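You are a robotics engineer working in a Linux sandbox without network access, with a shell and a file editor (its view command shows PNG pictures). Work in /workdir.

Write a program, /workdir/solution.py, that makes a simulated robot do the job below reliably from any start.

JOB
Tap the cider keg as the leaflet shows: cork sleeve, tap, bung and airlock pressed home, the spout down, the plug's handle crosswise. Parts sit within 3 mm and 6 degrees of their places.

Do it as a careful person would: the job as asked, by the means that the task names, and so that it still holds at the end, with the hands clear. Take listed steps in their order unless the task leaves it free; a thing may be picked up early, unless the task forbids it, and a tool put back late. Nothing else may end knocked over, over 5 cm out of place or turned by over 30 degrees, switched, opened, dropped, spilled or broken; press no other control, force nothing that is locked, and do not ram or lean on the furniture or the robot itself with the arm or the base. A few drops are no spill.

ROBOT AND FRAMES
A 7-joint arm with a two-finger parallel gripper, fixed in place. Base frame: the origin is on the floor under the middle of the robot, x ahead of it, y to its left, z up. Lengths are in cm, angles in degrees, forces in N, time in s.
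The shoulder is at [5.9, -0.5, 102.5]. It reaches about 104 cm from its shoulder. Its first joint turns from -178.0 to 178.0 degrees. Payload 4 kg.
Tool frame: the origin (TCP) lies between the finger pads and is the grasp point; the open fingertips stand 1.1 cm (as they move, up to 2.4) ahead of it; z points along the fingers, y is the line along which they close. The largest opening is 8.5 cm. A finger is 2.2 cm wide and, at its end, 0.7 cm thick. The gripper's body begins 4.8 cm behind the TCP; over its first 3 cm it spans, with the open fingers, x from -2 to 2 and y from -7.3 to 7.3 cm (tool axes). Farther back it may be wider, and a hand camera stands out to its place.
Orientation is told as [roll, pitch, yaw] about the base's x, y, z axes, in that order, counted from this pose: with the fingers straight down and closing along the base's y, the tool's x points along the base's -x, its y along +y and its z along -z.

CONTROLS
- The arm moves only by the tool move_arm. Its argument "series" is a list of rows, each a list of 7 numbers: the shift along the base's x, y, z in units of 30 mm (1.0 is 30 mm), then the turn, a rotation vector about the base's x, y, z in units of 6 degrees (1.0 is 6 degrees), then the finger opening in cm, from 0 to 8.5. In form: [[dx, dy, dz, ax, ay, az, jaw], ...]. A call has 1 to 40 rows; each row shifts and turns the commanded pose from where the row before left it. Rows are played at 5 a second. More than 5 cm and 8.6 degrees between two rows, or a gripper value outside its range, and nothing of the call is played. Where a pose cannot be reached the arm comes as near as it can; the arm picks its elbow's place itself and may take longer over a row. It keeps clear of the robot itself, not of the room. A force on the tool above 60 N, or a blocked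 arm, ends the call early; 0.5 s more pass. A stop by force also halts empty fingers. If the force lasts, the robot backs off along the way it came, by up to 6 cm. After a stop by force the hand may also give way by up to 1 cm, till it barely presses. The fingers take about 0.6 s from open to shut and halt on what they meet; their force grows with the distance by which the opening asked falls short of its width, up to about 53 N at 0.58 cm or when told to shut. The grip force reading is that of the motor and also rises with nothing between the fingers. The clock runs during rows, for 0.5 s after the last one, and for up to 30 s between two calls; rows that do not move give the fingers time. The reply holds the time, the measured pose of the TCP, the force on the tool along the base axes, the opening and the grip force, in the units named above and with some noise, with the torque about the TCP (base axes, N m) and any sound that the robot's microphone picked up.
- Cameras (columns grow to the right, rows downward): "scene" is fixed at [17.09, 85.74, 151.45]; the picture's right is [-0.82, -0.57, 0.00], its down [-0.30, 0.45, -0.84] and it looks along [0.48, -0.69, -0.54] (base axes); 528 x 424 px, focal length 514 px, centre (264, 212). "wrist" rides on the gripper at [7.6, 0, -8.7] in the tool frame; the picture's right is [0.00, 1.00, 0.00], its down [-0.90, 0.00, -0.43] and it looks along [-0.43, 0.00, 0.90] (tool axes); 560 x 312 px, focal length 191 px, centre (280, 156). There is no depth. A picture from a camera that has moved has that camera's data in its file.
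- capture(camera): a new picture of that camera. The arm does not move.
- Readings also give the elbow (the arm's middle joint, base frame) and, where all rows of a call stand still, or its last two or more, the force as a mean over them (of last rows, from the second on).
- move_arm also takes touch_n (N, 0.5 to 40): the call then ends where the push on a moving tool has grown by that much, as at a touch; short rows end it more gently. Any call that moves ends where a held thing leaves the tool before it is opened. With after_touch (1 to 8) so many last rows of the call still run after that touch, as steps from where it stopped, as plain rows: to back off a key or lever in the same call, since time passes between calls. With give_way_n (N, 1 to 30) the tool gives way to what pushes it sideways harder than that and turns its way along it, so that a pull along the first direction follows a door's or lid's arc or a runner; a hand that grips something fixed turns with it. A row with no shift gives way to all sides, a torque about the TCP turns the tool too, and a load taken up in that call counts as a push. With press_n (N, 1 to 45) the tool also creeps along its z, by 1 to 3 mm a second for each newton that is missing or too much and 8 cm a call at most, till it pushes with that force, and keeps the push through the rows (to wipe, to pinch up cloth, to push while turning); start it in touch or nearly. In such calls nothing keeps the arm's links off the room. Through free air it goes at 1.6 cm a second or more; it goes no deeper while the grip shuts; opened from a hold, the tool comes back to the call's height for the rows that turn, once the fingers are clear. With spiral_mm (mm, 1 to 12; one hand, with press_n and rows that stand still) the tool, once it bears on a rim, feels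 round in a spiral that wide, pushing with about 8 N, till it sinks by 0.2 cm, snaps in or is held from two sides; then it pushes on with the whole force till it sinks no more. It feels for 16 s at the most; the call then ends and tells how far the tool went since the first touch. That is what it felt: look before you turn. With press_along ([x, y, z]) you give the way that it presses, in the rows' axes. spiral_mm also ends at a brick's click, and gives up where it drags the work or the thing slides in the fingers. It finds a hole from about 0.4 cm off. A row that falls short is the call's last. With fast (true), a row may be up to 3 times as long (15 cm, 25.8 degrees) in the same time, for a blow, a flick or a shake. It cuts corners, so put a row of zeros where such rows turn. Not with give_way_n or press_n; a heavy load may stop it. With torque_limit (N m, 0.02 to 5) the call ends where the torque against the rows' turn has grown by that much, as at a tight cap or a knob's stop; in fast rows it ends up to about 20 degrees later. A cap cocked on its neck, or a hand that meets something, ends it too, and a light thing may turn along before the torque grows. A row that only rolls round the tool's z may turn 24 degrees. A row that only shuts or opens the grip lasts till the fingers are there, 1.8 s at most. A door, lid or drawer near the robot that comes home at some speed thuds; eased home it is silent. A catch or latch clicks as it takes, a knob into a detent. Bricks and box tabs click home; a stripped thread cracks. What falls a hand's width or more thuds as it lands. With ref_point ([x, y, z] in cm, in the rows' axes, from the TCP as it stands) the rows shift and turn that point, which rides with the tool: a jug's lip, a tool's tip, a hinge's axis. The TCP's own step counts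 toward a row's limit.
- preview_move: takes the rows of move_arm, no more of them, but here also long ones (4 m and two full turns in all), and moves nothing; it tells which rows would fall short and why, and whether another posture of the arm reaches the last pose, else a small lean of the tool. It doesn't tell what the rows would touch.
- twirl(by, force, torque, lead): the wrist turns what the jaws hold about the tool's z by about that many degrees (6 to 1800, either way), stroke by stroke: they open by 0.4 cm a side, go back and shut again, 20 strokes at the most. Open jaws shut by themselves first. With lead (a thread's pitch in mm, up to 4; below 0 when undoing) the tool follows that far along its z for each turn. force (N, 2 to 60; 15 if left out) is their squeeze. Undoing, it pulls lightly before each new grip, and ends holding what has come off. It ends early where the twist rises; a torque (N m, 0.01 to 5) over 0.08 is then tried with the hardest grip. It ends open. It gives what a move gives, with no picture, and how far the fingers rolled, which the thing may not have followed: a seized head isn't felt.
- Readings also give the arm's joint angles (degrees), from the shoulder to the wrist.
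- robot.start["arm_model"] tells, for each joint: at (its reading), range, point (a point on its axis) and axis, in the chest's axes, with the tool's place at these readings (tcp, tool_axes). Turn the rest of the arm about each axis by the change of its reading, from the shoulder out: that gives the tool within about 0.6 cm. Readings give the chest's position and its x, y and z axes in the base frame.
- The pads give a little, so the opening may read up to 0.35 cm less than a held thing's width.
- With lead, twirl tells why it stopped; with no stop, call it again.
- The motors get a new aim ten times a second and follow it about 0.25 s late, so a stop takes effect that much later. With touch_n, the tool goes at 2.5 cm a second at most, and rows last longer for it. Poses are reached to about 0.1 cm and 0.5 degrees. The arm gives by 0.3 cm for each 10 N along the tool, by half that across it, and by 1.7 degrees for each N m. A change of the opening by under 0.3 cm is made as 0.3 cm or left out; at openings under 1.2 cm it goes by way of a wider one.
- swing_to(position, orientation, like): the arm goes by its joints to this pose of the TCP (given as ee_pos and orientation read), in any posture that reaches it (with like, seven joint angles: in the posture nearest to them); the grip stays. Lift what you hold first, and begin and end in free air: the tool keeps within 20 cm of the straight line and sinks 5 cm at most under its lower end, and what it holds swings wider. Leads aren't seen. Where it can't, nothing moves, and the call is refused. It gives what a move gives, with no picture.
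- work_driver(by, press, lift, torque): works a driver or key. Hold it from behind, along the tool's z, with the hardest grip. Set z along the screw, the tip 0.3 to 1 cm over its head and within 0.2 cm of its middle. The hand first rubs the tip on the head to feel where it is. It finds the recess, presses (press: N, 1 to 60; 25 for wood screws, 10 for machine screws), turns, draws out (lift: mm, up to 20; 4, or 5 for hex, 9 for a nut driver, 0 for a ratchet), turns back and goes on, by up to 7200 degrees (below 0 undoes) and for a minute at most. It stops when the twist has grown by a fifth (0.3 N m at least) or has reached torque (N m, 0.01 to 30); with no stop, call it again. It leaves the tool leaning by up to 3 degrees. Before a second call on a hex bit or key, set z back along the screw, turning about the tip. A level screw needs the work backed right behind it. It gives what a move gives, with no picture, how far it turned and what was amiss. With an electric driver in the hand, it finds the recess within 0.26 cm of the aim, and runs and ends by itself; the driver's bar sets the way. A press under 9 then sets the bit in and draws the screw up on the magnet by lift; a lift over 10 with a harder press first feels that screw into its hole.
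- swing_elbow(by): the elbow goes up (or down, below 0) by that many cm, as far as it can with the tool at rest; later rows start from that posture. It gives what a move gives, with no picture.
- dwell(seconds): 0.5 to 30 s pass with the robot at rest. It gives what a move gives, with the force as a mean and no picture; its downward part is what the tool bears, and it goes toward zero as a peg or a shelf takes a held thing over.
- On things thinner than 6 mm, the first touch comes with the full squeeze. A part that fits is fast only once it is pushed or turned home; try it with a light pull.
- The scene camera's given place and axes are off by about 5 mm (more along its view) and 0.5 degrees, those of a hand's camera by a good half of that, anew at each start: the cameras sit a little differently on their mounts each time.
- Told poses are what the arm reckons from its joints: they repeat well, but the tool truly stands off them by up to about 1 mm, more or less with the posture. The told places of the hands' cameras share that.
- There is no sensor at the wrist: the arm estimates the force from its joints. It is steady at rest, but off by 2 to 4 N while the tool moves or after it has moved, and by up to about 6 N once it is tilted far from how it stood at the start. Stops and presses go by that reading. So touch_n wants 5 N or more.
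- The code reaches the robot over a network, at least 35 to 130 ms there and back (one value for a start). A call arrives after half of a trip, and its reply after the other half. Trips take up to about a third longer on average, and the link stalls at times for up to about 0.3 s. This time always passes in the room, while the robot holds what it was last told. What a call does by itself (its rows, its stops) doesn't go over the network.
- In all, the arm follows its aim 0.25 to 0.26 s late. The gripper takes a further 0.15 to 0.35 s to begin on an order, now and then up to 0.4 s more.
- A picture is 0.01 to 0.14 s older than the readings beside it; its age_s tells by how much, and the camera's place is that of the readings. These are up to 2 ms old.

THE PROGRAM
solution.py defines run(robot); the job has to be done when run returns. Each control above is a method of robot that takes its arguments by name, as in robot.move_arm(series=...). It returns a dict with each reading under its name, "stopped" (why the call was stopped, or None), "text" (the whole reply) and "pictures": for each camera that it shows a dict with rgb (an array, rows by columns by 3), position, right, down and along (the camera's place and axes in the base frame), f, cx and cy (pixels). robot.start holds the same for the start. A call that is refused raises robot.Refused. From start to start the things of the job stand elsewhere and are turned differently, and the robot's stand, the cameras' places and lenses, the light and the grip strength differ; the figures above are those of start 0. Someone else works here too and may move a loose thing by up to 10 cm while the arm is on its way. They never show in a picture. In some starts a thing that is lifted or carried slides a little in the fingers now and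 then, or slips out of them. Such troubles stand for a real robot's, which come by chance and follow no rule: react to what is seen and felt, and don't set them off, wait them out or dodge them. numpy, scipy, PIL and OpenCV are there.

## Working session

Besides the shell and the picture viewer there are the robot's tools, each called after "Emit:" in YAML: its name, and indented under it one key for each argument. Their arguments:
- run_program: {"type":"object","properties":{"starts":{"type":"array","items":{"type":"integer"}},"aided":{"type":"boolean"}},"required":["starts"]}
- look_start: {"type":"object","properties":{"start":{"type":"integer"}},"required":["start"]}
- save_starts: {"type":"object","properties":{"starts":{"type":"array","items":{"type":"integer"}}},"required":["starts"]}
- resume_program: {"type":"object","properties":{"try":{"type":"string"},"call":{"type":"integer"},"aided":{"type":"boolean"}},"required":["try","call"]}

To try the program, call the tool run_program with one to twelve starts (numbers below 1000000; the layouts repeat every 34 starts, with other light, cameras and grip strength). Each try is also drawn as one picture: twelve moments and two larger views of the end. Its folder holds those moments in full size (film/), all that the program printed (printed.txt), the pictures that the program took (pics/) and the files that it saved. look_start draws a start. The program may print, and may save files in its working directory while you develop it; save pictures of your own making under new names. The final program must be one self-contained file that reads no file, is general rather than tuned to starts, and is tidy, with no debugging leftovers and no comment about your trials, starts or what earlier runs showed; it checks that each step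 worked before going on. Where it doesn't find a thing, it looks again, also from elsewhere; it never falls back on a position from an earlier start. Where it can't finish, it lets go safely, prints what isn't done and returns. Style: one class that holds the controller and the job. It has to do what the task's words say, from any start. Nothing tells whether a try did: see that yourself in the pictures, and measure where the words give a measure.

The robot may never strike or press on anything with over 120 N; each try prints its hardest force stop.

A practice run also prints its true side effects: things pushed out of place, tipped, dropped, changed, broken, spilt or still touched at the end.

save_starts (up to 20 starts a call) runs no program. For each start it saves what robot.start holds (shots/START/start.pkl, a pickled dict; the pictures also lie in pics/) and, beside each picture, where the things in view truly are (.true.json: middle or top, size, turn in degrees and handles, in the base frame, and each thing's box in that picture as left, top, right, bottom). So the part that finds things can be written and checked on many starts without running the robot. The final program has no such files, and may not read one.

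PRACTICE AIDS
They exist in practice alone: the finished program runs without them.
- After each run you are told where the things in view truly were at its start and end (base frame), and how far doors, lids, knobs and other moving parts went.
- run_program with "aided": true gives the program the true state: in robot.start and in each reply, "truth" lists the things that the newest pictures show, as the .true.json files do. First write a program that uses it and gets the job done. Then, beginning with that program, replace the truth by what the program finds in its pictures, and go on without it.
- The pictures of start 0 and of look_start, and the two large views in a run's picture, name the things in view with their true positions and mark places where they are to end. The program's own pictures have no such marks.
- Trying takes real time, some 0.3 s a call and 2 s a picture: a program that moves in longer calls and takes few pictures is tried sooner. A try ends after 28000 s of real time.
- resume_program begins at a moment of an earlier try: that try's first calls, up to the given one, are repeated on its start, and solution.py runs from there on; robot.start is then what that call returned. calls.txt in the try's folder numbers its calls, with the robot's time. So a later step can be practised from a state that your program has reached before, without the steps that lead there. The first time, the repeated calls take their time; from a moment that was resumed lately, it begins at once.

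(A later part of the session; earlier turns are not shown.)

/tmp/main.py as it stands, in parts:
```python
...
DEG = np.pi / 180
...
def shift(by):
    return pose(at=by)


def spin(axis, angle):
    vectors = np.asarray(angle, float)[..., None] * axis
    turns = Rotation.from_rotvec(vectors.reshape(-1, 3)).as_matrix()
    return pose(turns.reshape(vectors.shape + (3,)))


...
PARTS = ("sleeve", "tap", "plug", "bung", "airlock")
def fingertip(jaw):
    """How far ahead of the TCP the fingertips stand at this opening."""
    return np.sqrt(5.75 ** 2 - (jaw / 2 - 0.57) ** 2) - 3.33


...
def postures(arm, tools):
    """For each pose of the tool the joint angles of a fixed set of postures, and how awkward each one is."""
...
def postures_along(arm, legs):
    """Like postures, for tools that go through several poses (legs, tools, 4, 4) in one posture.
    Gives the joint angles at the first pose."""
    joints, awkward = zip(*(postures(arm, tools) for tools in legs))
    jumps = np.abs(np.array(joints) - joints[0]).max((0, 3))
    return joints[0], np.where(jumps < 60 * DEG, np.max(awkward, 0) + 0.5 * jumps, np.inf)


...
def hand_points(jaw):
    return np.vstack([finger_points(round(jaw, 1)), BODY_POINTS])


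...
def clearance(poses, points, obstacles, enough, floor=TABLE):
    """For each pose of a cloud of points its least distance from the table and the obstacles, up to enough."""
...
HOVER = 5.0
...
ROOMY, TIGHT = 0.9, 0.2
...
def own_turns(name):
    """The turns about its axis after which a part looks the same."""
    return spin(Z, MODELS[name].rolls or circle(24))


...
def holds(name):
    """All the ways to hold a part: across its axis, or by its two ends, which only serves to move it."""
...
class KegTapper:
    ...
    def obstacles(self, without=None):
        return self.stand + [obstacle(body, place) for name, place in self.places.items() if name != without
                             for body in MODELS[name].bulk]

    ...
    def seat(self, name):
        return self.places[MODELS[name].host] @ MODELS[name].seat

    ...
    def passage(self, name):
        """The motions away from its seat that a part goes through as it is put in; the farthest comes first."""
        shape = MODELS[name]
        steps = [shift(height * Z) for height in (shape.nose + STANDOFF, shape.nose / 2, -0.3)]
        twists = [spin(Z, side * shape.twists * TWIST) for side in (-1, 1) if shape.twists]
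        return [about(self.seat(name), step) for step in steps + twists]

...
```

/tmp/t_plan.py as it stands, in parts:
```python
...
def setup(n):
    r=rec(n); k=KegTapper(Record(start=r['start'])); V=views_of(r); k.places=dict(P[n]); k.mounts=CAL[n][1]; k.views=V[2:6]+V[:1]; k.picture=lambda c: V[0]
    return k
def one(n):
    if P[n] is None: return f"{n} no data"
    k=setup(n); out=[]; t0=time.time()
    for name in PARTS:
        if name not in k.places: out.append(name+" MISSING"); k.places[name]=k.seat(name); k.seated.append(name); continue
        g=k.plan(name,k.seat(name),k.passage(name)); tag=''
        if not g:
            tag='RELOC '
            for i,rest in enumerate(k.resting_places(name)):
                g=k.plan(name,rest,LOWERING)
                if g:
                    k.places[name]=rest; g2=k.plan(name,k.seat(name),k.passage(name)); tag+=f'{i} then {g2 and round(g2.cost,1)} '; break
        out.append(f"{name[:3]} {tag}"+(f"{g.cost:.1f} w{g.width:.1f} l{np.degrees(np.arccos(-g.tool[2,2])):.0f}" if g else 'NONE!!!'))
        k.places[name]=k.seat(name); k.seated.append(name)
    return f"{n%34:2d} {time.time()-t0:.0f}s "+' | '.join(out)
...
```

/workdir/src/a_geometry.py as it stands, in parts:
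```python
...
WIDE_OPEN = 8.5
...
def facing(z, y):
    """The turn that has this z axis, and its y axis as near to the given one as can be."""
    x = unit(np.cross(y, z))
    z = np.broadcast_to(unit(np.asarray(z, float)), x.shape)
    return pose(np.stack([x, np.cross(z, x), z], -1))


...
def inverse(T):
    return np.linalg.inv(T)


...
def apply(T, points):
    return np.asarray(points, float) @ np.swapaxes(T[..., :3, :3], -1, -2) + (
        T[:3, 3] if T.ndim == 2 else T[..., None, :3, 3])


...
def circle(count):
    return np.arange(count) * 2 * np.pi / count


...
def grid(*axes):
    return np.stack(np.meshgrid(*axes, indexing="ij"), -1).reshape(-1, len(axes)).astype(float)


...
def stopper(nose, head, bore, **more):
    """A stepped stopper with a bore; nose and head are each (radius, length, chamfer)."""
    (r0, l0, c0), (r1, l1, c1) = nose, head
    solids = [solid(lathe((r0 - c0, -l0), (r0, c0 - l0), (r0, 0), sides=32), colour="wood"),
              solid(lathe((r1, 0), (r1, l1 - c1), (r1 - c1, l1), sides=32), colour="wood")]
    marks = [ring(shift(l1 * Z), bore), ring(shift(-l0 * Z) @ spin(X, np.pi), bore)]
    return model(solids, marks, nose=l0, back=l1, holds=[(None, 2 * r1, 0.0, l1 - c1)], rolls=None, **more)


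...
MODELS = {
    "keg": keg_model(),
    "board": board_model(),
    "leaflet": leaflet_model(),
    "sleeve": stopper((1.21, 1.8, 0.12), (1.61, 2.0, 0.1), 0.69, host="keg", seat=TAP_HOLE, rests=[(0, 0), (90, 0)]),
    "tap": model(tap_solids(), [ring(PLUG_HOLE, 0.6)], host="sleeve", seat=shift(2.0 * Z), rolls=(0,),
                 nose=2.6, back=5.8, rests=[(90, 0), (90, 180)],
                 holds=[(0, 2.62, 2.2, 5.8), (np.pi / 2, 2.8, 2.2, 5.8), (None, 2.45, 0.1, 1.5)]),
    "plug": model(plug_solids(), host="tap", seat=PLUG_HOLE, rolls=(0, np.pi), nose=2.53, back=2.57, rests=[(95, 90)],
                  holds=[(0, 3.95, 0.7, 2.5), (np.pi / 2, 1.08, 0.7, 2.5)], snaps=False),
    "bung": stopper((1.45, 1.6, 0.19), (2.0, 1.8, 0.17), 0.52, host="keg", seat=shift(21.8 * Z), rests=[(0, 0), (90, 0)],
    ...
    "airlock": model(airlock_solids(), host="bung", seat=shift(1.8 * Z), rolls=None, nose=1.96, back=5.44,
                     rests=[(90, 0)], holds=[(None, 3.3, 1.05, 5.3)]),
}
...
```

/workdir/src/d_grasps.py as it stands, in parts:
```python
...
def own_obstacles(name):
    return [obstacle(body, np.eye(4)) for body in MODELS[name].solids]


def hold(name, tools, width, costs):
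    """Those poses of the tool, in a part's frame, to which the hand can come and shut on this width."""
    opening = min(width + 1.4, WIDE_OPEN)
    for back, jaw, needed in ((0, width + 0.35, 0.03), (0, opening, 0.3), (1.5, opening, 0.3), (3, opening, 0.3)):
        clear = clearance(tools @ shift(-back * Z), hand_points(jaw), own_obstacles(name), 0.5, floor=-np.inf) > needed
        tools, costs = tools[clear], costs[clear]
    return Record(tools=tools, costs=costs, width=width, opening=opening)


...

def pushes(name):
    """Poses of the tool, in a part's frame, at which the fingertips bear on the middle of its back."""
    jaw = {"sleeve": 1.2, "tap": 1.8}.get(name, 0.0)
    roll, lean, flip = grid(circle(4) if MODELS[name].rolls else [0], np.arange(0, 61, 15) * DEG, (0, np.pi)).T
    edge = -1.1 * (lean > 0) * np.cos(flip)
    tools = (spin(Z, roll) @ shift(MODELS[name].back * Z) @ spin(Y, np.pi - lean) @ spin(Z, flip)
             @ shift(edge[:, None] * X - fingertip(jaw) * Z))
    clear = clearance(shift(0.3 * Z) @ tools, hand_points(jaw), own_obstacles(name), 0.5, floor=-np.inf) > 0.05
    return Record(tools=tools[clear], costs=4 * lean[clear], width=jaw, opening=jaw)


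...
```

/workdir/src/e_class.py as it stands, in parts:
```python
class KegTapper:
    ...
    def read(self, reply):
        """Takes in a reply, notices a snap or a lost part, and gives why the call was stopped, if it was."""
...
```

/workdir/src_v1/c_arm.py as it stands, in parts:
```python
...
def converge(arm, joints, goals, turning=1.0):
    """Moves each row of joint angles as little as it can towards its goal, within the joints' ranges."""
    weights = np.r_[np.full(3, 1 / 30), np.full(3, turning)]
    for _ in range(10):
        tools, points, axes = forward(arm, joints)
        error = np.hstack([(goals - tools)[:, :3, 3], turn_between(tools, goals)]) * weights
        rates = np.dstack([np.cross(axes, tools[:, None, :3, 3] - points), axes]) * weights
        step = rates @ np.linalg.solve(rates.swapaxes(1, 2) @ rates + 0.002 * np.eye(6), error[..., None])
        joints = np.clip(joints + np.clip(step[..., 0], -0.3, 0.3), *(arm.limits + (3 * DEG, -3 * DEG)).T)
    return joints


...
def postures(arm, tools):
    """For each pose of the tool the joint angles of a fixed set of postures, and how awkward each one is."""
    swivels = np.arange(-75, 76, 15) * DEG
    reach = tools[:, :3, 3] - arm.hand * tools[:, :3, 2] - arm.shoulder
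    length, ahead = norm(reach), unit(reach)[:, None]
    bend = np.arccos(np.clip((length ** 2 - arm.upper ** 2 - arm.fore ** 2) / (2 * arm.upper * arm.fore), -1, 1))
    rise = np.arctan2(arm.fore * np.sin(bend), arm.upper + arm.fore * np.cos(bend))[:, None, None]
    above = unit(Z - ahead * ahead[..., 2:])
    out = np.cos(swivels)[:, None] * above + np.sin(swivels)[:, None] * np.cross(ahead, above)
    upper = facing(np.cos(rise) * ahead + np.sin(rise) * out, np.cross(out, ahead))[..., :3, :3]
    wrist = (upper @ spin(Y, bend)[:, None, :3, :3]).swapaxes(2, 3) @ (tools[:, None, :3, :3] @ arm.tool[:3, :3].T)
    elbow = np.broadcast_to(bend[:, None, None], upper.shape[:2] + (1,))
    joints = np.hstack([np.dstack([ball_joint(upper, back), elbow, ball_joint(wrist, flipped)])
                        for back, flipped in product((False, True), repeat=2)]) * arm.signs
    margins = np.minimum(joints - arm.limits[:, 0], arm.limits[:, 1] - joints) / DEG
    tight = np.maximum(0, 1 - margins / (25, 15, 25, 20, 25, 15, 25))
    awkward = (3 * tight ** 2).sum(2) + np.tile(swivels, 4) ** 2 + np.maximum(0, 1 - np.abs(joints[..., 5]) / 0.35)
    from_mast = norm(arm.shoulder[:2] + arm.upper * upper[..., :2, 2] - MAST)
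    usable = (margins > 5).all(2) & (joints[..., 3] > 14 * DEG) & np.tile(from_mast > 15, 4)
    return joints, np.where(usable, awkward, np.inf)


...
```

View /tmp/o.png

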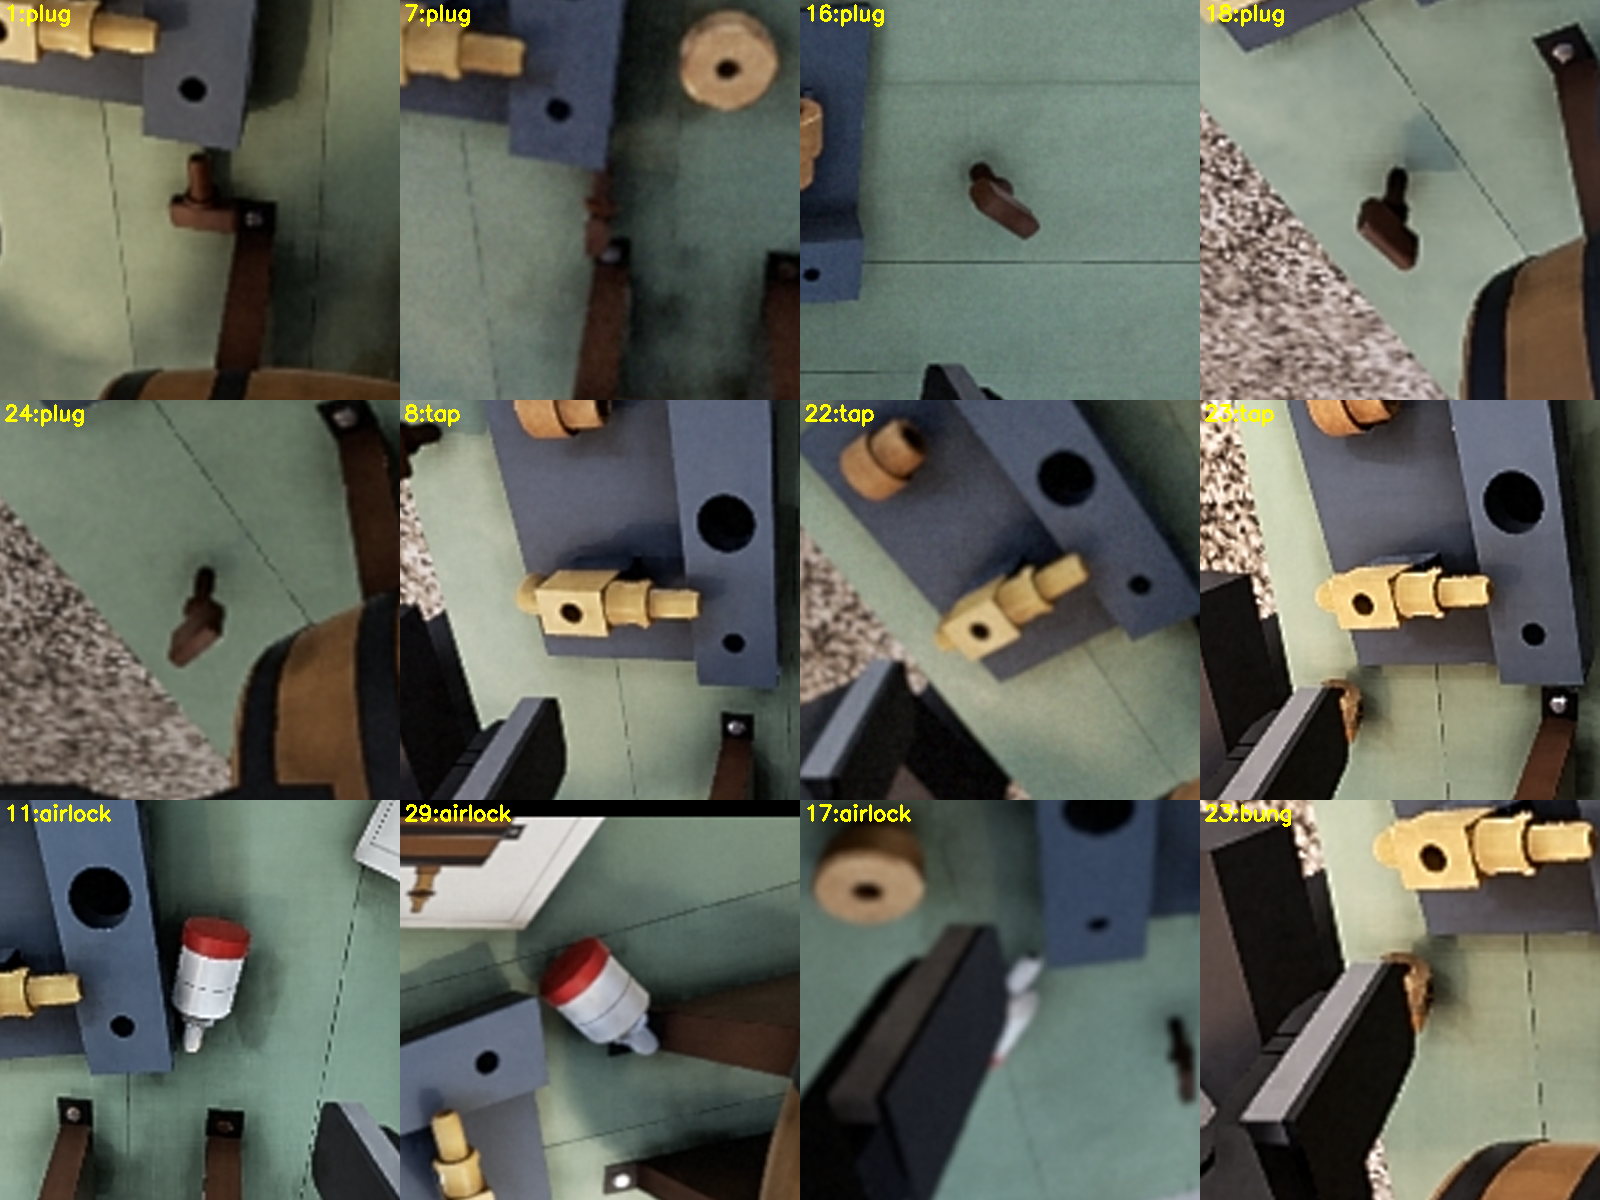

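```bash
cd /tmp; cat > t_why.py <<'EOF'
from t_plan import *
def why(k,name,way,place,motions):
    tools=(place@own_turns(name)[:,None]@way.tools).reshape(-1,4,4)
    backs=[tools@shift(-b*Z) for b in (HOVER,2,0)]; carried=[m@tools for m in motions]
    ik=np.isfinite(postures_along(k.arm,[tools,backs[0],*carried[:1],*carried[3:]])[1]).any(1)
    gaps=np.full(len(tools),ROOMY); ob=k.obstacles(without=name)
    for legs,jaw in ((backs,way.opening),([tools]+carried,way.width)):
        for p in legs: gaps=np.minimum(gaps,clearance(p,hand_points(jaw),ob,ROOMY))
    n=len(way.tools); return ik.reshape(-1,n),gaps.reshape(-1,n)
for a in sys.argv[1:]:
    n,name=a.split(':'); k=setup(int(n)+34)
    for p in PARTS[:PARTS.index(name)]: k.places[p]=k.seat(p); k.seated.append(p)
    print('==',a)
    for way in holds(name):
        ik,g=why(k,name,way,k.places[name],[]); ik2,g2=why(k,name,way,k.seat(name),k.passage(name))
        A=np.where(ik,g,-9).max(0); B=np.where(ik2,g2,-9).max(0)
        print(f' w{way.width:.2f} n{len(way.tools)} pick: ik {ik.any(0).sum()} clear {(g>TIGHT).any(0).sum()} both {(A>TIGHT).sum()} best {A.max():.2f} | seat: ik {ik2.any(0).sum()} clear {(g2>TIGHT).any(0).sum()} both {(B>TIGHT).sum()} best {B.max():.2f} | joint {np.minimum(A,B).max():.2f}')
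EOF
OMP_NUM_THREADS=1 python t_why.py 1:plug 7:plug 16:plug 18:plug 24:plug 8:tap 22:tap 23:tap 11:airlock 29:airlock 23:bung 28:bung 5:airlock
```

```text
== 1:plug
 w3.95 n608 pick: ik 560 clear 0 both 0 best -0.33 | seat: ik 280 clear 224 both 88 best 0.90 | joint -3.38
 w1.08 n298 pick: ik 260 clear 0 both 0 best -5.29 | seat: ik 278 clear 0 both 0 best -0.15 | joint -5.45
 w5.10 n48 pick: ik 24 clear 0 both 0 best -2.92 | seat: ik 24 clear 0 both 0 best -1.03 | joint -4.76
== 7:plug
 w3.95 n608 pick: ik 416 clear 0 both 0 best -1.80 | seat: ik 284 clear 224 both 88 best 0.90 | joint -4.52
 w1.08 n298 pick: ik 266 clear 38 both 38 best 0.90 | seat: ik 278 clear 0 both 0 best -0.15 | joint -0.21
 w5.10 n48 pick: ik 48 clear 0 both 0 best -1.02 | seat: ik 24 clear 0 both 0 best -1.03 | joint -1.15
== 16:plug
 w3.95 n608 pick: ik 0 clear 242 both 0 best -9.00 | seat: ik 464 clear 320 both 320 best 0.90 | joint -9.00
 w1.08 n298 pick: ik 230 clear 160 both 104 best 0.90 | seat: ik 278 clear 0 both 0 best -0.15 | joint -0.15
 w5.10 n48 pick: ik 24 clear 0 both 0 best -4.35 | seat: ik 32 clear 0 both 0 best -1.03 | joint -4.35
== 18:plug
 w3.95 n608 pick: ik 272 clear 10 both 0 best -0.37 | seat: ik 272 clear 320 both 132 best 0.90 | joint -0.37
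 w1.08 n298 pick: ik 266 clear 82 both 82 best 0.90 | seat: ik 278 clear 0 both 0 best -0.15 | joint -0.15
 w5.10 n48 pick: ik 48 clear 0 both 0 best -4.17 | seat: ik 32 clear 0 both 0 best -1.03 | joint -4.17
== 24:plug
 w3.95 n608 pick: ik 420 clear 100 both 100 best 0.90 | seat: ik 140 clear 224 both 132 best 0.90 | joint 0.10
 w1.08 n298 pick: ik 206 clear 4 both 0 best -0.78 | seat: ik 278 clear 0 both 0 best -0.15 | joint -0.78
 w5.10 n48 pick: ik 40 clear 0 both 0 best -4.13 | seat: ik 32 clear 0 both 0 best -1.03 | joint -4.14
== 8:tap
 w2.62 n560 pick: ik 296 clear 85 both 83 best 0.90 | seat: ik 154 clear 30 both 0 best 0.06 | joint 0.06
 w2.80 n328 pick: ik 142 clear 0 both 0 best -1.90 | seat: ik 190 clear 115 both 115 best 0.90 | joint -1.90
 w2.45 n1400 pick: ik 409 clear 281 both 257 best 0.90 | seat: ik 434 clear 0 both 0 best -0.24 | joint -0.26
== 22:tap
 w2.62 n560 pick: ik 250 clear 81 both 65 best 0.85 | seat: ik 156 clear 34 both 1 best 0.25 | joint 0.06
 w2.80 n328 pick: ik 160 clear 0 both 0 best -1.67 | seat: ik 190 clear 115 both 115 best 0.90 | joint -1.67
 w2.45 n1400 pick: ik 399 clear 271 both 206 best 0.90 | seat: ik 428 clear 0 both 0 best -0.24 | joint -0.24
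== 23:tap
 w2.62 n560 pick: ik 210 clear 96 both 64 best 0.90 | seat: ik 154 clear 30 both 0 best 0.06 | joint 0.06
 w2.80 n328 pick: ik 154 clear 0 both 0 best -1.82 | seat: ik 190 clear 58 both 58 best 0.90 | joint -1.82
 w2.45 n1400 pick: ik 395 clear 263 both 213 best 0.90 | seat: ik 434 clear 0 both 0 best -0.24 | joint -0.24
== 11:airlock
 w3.30 n296 pick: ik 230 clear 0 both 0 best -0.11 | seat: ik 276 clear 163 both 163 best 0.90 | joint -0.11
 w7.40 n4 pick: ik 4 clear 0 both 0 best -0.20 | seat: ik 4 clear 0 both 0 best -2.10 | joint -2.10
== 29:airlock
 w3.30 n296 pick: ik 230 clear 0 both 0 best -0.16 | seat: ik 254 clear 163 both 141 best 0.90 | joint -0.16
 w7.40 n4 pick: ik 4 clear 0 both 0 best -0.22 | seat: ik 4 clear 0 both 0 best -2.10 | joint -2.10
== 23:bung
 w4.00 n304 pick: ik 280 clear 81 both 67 best 0.90 | seat: ik 244 clear 26 both 24 best 0.73 | joint -0.32
 w3.40 n4 pick: ik 4 clear 4 both 4 best 0.82 | seat: ik 4 clear 0 both 0 best -3.74 | joint -3.74
== 28:bung
 w4.00 n304 pick: ik 236 clear 8 both 8 best 0.65 | seat: ik 232 clear 26 both 24 best 0.73 | joint -1.34
 w3.40 n4 pick: ik 4 clear 0 both 0 best -0.30 | seat: ik 4 clear 0 both 0 best -3.74 | joint -3.74
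== 5:airlock
 w3.30 n296 pick: ik 124 clear 103 both 22 best 0.65 | seat: ik 268 clear 163 both 163 best 0.90 | joint 0.17
 w7.40 n4 pick: ik 0 clear 4 both 0 best -9.00 | seat: ik 4 clear 0 both 0 best -2.10 | joint -9.00
```

```bash
cd /tmp; python - <<'EOF'
from t_plan import *
k=setup(42); print(np.degrees(k.arm.limits).T, k.arm.upper,k.arm.fore,k.arm.hand)
for p in PARTS[:1]: k.places[p]=k.seat(p); k.seated.append(p)
seat=k.seat('tap')
for h in (4.9,5.8):
  for lean in (70,80,85,90,95,100,105,110):
    for roll in (0,np.pi):
      for flip in (0,np.pi):
        t=seat@spin(Z,roll-np.pi/2)@shift(h*Z)@spin(Y,np.pi-lean*DEG)@spin(Z,flip)@shift((0.5-fingertip(2.6))*Z)
        if t[2,2]>0 or t[0,0]>0: continue
        L=[m@t for m in k.passage('tap')]+[t@shift(-5*Z)]
        ik=[np.isfinite(postures(k.arm,x[None])[1]).sum() for x in L]; el=[round(np.degrees(abs(postures(k.arm,x[None])[0][0,0,3]))) for x in L]
        print(h,lean,t[:3,2],ik,el,[round(clearance(x[None],hand_points(4.0),k.obstacles('tap'),2)[0],2) for x in L])
EOF
```

```text
[[-175. -126. -175.    2. -175. -117. -175.]
 [ 175.  126.  175.  145.  175.  117.  175.]] 42.077639347681654 31.437250833646118 30.95004918391544
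4.9 70 [ 0.34 -0.   -0.94] [np.int64(0), np.int64(0), np.int64(0), np.int64(0)] [157, 153, 151, 148] [np.float64(2.0), np.float64(2.0), np.float64(2.0), np.float64(2.0)]
4.9 80 [ 0.17 -0.   -0.98] [np.int64(0), np.int64(0), np.int64(0), np.int64(29)] [148, 144, 142, 138] [np.float64(2.0), np.float64(2.0), np.float64(1.87), np.float64(2.0)]
4.9 85 [ 0.09 -0.   -1.  ] [np.int64(0), np.int64(39), np.int64(41), np.int64(31)] [144, 140, 137, 133] [np.float64(2.0), np.float64(2.0), np.float64(0.95), np.float64(2.0)]
4.9 90 [-0. -0. -1.] [np.int64(39), np.int64(39), np.int64(39), np.int64(35)] [140, 135, 133, 129] [np.float64(2.0), np.float64(1.66), np.float64(0.06), np.float64(2.0)]
4.9 95 [-0.09  0.   -1.  ] [np.int64(39), np.int64(39), np.int64(39), np.int64(39)] [135, 131, 128, 124] [np.float64(2.0), np.float64(0.81), np.float64(-0.19), np.float64(2.0)]
4.9 100 [-0.17  0.   -0.98] [np.int64(39), np.int64(39), np.int64(39), np.int64(39)] [131, 127, 124, 119] [np.float64(1.99), np.float64(0.52), np.float64(-0.98), np.float64(1.73)]
4.9 105 [-0.26  0.   -0.97] [np.int64(39), np.int64(39), np.int64(38), np.int64(37)] [127, 123, 120, 114] [np.float64(0.99), np.float64(-0.11), np.float64(-1.71), np.float64(0.95)]
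4.9 110 [-0.34  0.   -0.94] [np.int64(36), np.int64(36), np.int64(35), np.int64(36)] [123, 118, 115, 110] [np.float64(0.21), np.float64(-0.78), np.float64(-2.38), np.float64(0.38)]
5.8 70 [ 0.34 -0.   -0.94] [np.int64(0), np.int64(0), np.int64(0), np.int64(0)] [158, 154, 152, 149] [np.float64(1.22), np.float64(2.0), np.float64(2.0), np.float64(2.0)]
5.8 80 [ 0.17 -0.   -0.98] [np.int64(0), np.int64(0), np.int64(0), np.int64(25)] [149, 145, 143, 139] [np.float64(2.0), np.float64(2.0), np.float64(2.0), np.float64(2.0)]
5.8 85 [ 0.09 -0.   -1.  ] [np.int64(0), np.int64(0), np.int64(39), np.int64(29)] [145, 141, 139, 134] [np.float64(2.0), np.float64(2.0), np.float64(1.85), np.float64(2.0)]
5.8 90 [-0. -0. -1.] [np.int64(0), np.int64(39), np.int64(39), np.int64(35)] [141, 137, 134, 130] [np.float64(2.0), np.float64(2.0), np.float64(0.96), np.float64(2.0)]
5.8 95 [-0.09  0.   -1.  ] [np.int64(39), np.int64(39), np.int64(39), np.int64(39)] [137, 132, 130, 125] [np.float64(2.0), np.float64(1.71), np.float64(0.13), np.float64(2.0)]
5.8 100 [-0.17  0.   -0.98] [np.int64(39), np.int64(39), np.int64(39), np.int64(39)] [133, 128, 126, 121] [np.float64(2.0), np.float64(0.92), np.float64(-0.08), np.float64(2.0)]
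5.8 105 [-0.26  0.   -0.97] [np.int64(39), np.int64(39), np.int64(38), np.int64(37)] [129, 124, 121, 116] [np.float64(1.85), np.float64(0.63), np.float64(-0.81), np.float64(1.3)]
5.8 110 [-0.34  0.   -0.94] [np.int64(36), np.int64(36), np.int64(35), np.int64(36)] [125, 120, 117, 111] [np.float64(0.88), np.float64(-0.15), np.float64(-1.48), np.float64(0.62)]
```

```bash
cd /workdir; python - <<'EOF'
def between(a,b): 
    i=s.index(a); j=s.index(b,i); return s[i:j]
def sub(a,b):
    global s
    assert s.count(a)>=1,a
    s=s.replace(a,b,1)
p='/workdir/src/d_grasps.py'; s=open(p).read()
sub(between("def hold(name","def pushes"),'''def hold(name, tools, width, play, costs):
    """Those poses of the tool, in a part's frame, to which the hand can come and shut on this width."""
    opening = min(width + play, WIDE_OPEN)
    for back, jaw, needed in ((0, width + 0.35, 0.03), (0, opening, 0.15), (1.5, opening, 0.15), (3, opening, 0.15)):
        clear = clearance(tools @ shift(-back * Z), hand_points(jaw), own_obstacles(name), 0.5, floor=-np.inf) > needed
        tools, costs = tools[clear], costs[clear]
    return Record(tools=tools, costs=costs, width=width, opening=opening)


def holds_across(name, face, play, leans, depths, cost):
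    """Grasps across a part's axis, with the fingers leaning every way along it."""
    roll, width, low, high, spread = face
    rolls = [roll, roll + np.pi] if roll is not None else circle(16) if MODELS[name].rolls else [0]
    roll, lean, flip, height, depth = grid(rolls, leans, (0, np.pi), np.linspace(low, high, 5)[1:], depths).T
    tools = (shift(height[:, None] * Z) @ spin(Y, np.pi - lean) @ spin(Z, flip)
             @ shift((depth - fingertip(width))[:, None] * Z))
    lines = apply(inverse(tools), grid((0, -spread, spread), (0,), np.linspace(low, high, 30))).reshape(-1, 3, 30, 3)
    gripped = ((np.abs(lines[..., 0]) < 1.05) & (lines[..., 2] < fingertip(width) - 0.15)).mean(2) * (high - low)
    costs = cost + 2.5 * np.maximum(0, 1.8 - gripped[:, 0]) + 0.5 * (1.4 - depth) * np.sin(lean)
    firm = gripped.max(1) > 0.7
    return hold(name, (spin(Z, roll - np.pi / 2) @ tools)[firm], width, play, costs[firm])


def holds_by_ends(name, play, depths, asides, cost):
    """Grasps by a part's two ends, which only serve to move it."""
    shape = MODELS[name]
    length = shape.nose + shape.back
    roll, flip, depth, aside = grid(circle(12) if shape.rolls else [0], (0, np.pi), depths, asides).T
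    tools = (spin(Z, roll) @ shift((shape.back - length / 2) * Z) @ facing(X, Z) @ spin(Z, flip)
             @ shift((depth - fingertip(length))[:, None] * Z + aside[:, None] * X))
    return hold(name, tools, length, play, cost + 4 - depth + np.abs(aside))


@lru_cache(maxsize=None)
def holds(name, snug):
    """The ways to hold a part. Snug ones, for tight places, open the fingers less and may grip less deep."""
    shape, cost = MODELS[name], 3 * snug
    play, step, depths, asides = (0.7, 7.5, (0.1, 0.3, 0.6), (-0.7, 0, 0.7)) if snug else (1.4, 15, (0.5, 0.9, 1.4), (0,))
    found = [holds_across(name, face, play, np.arange(0, 181, step) * DEG, depths, cost + 2 * rank)
             for rank, face in enumerate(shape.holds)]
    if shape.nose + shape.back < WIDE_OPEN - 0.8:
        found.append(holds_by_ends(name, play, [depth for depth in depths if depth > 0.2], asides, cost))
    return [way for way in found if len(way.tools)]


''')
open(p,'w').write(s)
p='/workdir/src/a_geometry.py'; s=open(p).read()
sub("holds=[(None, 2 * r1, 0.0, l1 - c1)]","holds=[(None, 2 * r1, 0.0, l1 - c1, 0)]")
sub("holds=[(0, 2.62, 2.2, 5.8), (np.pi / 2, 2.8, 2.2, 5.8), (None, 2.45, 0.1, 1.5)]","holds=[(0, 2.62, 2.2, 5.8, 0.6), (np.pi / 2, 2.8, 2.2, 5.8, 0.6), (None, 2.45, 0.1, 1.5, 0)]")
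sub("rests=[(95, 90)],\n                  holds=[(0, 3.95, 0.7, 2.5), (np.pi / 2, 1.08, 0.7, 2.5)], snaps=False)","snaps=False,\n                  rests=[(95, 90), (0, 0), (90, 45)], holds=[(0, 3.95, 0.7, 2.5, 0), (np.pi / 2, 1.08, 0.7, 2.5, 1.0)])")
sub("holds=[(None, 3.3, 1.05, 5.3)]","holds=[(None, 3.3, 1.05, 5.3, 0)]")
open(p,'w').write(s)
p='/workdir/src/c_arm.py'; s=open(p).read()
sub("(3 * DEG, -3 * DEG)","(2 * DEG, -2 * DEG)")
sub("usable = (margins > 5).all(2)","usable = (margins > (5, 5, 5, 3, 5, 5, 5)).all(2)")
open(p,'w').write(s)
p='/workdir/src/e_class.py'; s=open(p).read()
sub("        for way in holds(name):\n","        for way in holds(name, False) + holds(name, True):\n")
open(p,'w').write(s)
EOF
cd /tmp; sed -i 's/for way in holds(name):/for way in holds(name,False)+holds(name,True):/' t_why.py; sed -i 's/w{g.width:.1f}/w{g.width:.1f}{"s" if g.opening-g.width<.8 else ""}/' t_plan.py;  OMP_NUM_THREADS=1 timeout 570 python t_plan.py 1 7 16 18 24 8 22 23 11 29 28 5 0 3
```

```text
 1 31s sle 6.5 w3.2 l15 | tap 3.9 w2.6 l0 | plu RELOC NONE!!! | bun 4.3 w4.0 l2 | air 2.3 w3.3 l14
 7 23s sle 6.7 w3.2 l14 | tap 3.9 w2.6 l2 | plu RELOC 8 then None 10.9 w1.1s l27 | bun 4.3 w4.0 l1 | air 2.6 w3.3 l5
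16 6s sle 6.5 w3.2 l15 | tap 2.3 w2.6 l15 | plu 16.3 w1.1s l68 | bun 4.4 w4.0 l1 | air 4.2 w3.3 l17
18 7s sle 6.7 w3.2 l15 | tap 2.9 w2.6 l15 | plu 16.1 w1.1s l67 | bun 4.3 w4.0 l1 | air 6.0 w3.3 l9
24 10s sle 7.7 w3.2 l17 | tap 2.9 w2.6 l15 | plu RELOC 0 then None 11.1 w4.0s l68 | bun 4.3 w4.0 l2 | air 3.1 w3.3 l7
 8 8s sle 7.6 w3.2 l15 | tap 5.1 w2.6 l0 | plu 2.0 w4.0 l0 | bun 4.3 w4.0 l1 | air 2.9 w3.3 l7
22 9s sle 7.4 w3.2 l15 | tap 5.2 w2.6 l2 | plu 2.0 w4.0 l1 | bun 4.2 w4.0 l1 | air 9.7 w3.3s l24
23 21s sle 7.8 w3.2 l16 | tap 5.0 w2.6 l1 | plu 2.0 w4.0 l0 | bun RELOC 4 then 9.3 1.9 w4.0 l14 | air 2.6 w3.3 l3
11 11s sle 7.0 w3.2 l15 | tap 4.2 w2.6 l0 | plu 1.8 w4.0 l1 | bun 4.4 w4.0 l2 | air RELOC 0 then 2.3 10.6 w7.4s l3
29 10s sle 6.1 w3.2 l13 | tap 2.2 w2.6 l15 | plu 1.4 w4.0 l1 | bun 5.6 w4.0 l14 | air 11.7 w3.3s l17
28 20s sle 6.5 w3.2 l14 | tap 4.2 w2.6 l15 | plu 2.3 w4.0 l14 | bun RELOC 4 then 8.4 3.6 w4.0 l35 | air 3.0 w3.3 l7
 5 8s sle 6.9 w3.2 l15 | tap 2.1 w2.6 l15 | plu 1.5 w4.0 l1 | bun 8.0 w4.0 l30 | air 9.1 w3.3s l24
 0 7s sle 6.3 w3.2 l15 | tap 2.9 w2.6 l15 | plu 2.7 w4.0 l15 | bun 4.3 w4.0 l1 | air 3.2 w3.3 l3
 3 7s sle 7.4 w3.2 l16 | tap 3.7 w2.6 l0 | plu 2.0 w4.0 l1 | bun 4.6 w4.0 l1 | air 5.9 w3.3 l19
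```

```bash
cd /tmp; OMP_NUM_THREADS=1 python t_why.py 1:plug; python - <<'EOF'
from t_plan import *
k=setup(35); name='plug'
for p in PARTS[:2]: k.places[p]=k.seat(p); k.seated.append(p)
print(apply(inverse(k.places['keg'])@k.places['plug'],[(-1.95,0,1.6),(1.95,0,1.6),(0,0,-2.5),(0,0,2.57)]))
way=holds(name,True)[0]
tools=(k.places[name]@own_turns(name)[:,None]@way.tools).reshape(-1,4,4)
names=['stand']*2+[f'{n}{i}' for n,p in k.places.items() if n!=name for i,b in enumerate(MODELS[n].bulk)]
ob=k.obstacles(name); pts=hand_points(way.opening)
G=np.array([clearance(tools,pts,[o],2,floor=-9) for o in ob]+[clearance(tools,pts,[],2)]); names.append('table')
for i in np.argsort(-G.min(0))[:8]: print(tools[i,:3,2],tools[i,:3,0],apply(inverse(k.places['keg']),tools[i,:3,3]),[(names[j],round(G[j,i],2)) for j in np.argsort(G[:,i])[:3]])
EOF
```

```text
== 1:plug
 w3.95 n608 pick: ik 560 clear 0 both 0 best -0.33 | seat: ik 280 clear 224 both 88 best 0.90 | joint -3.38
 w1.08 n298 pick: ik 260 clear 0 both 0 best -5.29 | seat: ik 278 clear 0 both 0 best -0.15 | joint -5.45
 w5.10 n72 pick: ik 40 clear 0 both 0 best -2.78 | seat: ik 36 clear 0 both 0 best -0.93 | joint -2.78
 w3.95 n892 pick: ik 812 clear 0 both 0 best -0.01 | seat: ik 388 clear 268 both 84 best 0.90 | joint -3.31
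 w1.08 n450 pick: ik 378 clear 0 both 0 best -5.35 | seat: ik 450 clear 4 both 4 best 0.26 | joint -5.35
 w5.10 n144 pick: ik 72 clear 0 both 0 best -2.41 | seat: ik 72 clear 0 both 0 best -1.01 | joint -4.71
[[-9.73  9.27  0.64]
 [-5.86  9.42  1.12]
 [-8.   13.42  1.23]
 [-7.75  8.38  0.79]]
[ 0.13 -0.42 -0.9 ] [ 0.02  0.91 -0.42] [-8.07 10.24  2.81] [('table', np.float64(0.04)), ('keg19', np.float64(0.51)), ('keg0', np.float64(0.73))]
[ 0.13 -0.42 -0.9 ] [ 0.02  0.91 -0.42] [-8.07 10.24  2.81] [('table', np.float64(0.04)), ('keg19', np.float64(0.51)), ('keg0', np.float64(0.73))]
[ 0.13 -0.42 -0.9 ] [ 0.02  0.91 -0.42] [-8.05  9.79  2.77] [('table', np.float64(0.0)), ('keg0', np.float64(0.3)), ('keg17', np.float64(0.36))]
[ 0.13 -0.42 -0.9 ] [ 0.02  0.91 -0.42] [-8.05  9.79  2.77] [('table', np.float64(0.0)), ('keg0', np.float64(0.3)), ('keg17', np.float64(0.36))]
[ 0.13 -0.53 -0.84] [ 0.03  0.85 -0.53] [-8.06 10.49  2.67] [('table', np.float64(-0.08)), ('keg19', np.float64(0.42)), ('board1', np.float64(0.63))]
[ 0.13 -0.53 -0.84] [ 0.03  0.85 -0.53] [-8.06 10.49  2.67] [('table', np.float64(-0.08)), ('keg19', np.float64(0.42)), ('board1', np.float64(0.63))]
[ 0.13 -0.42 -0.9 ] [ 0.02  0.91 -0.42] [-8.07 10.61  2.67] [('table', np.float64(-0.1)), ('keg19', np.float64(0.66)), ('keg0', np.float64(1.11))]
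[ 0.13 -0.42 -0.9 ] [ 0.02  0.91 -0.42] [-8.07 10.61  2.67] [('table', np.float64(-0.1)), ('keg19', np.float64(0.66)), ('keg0', np.float64(1.11))]
```

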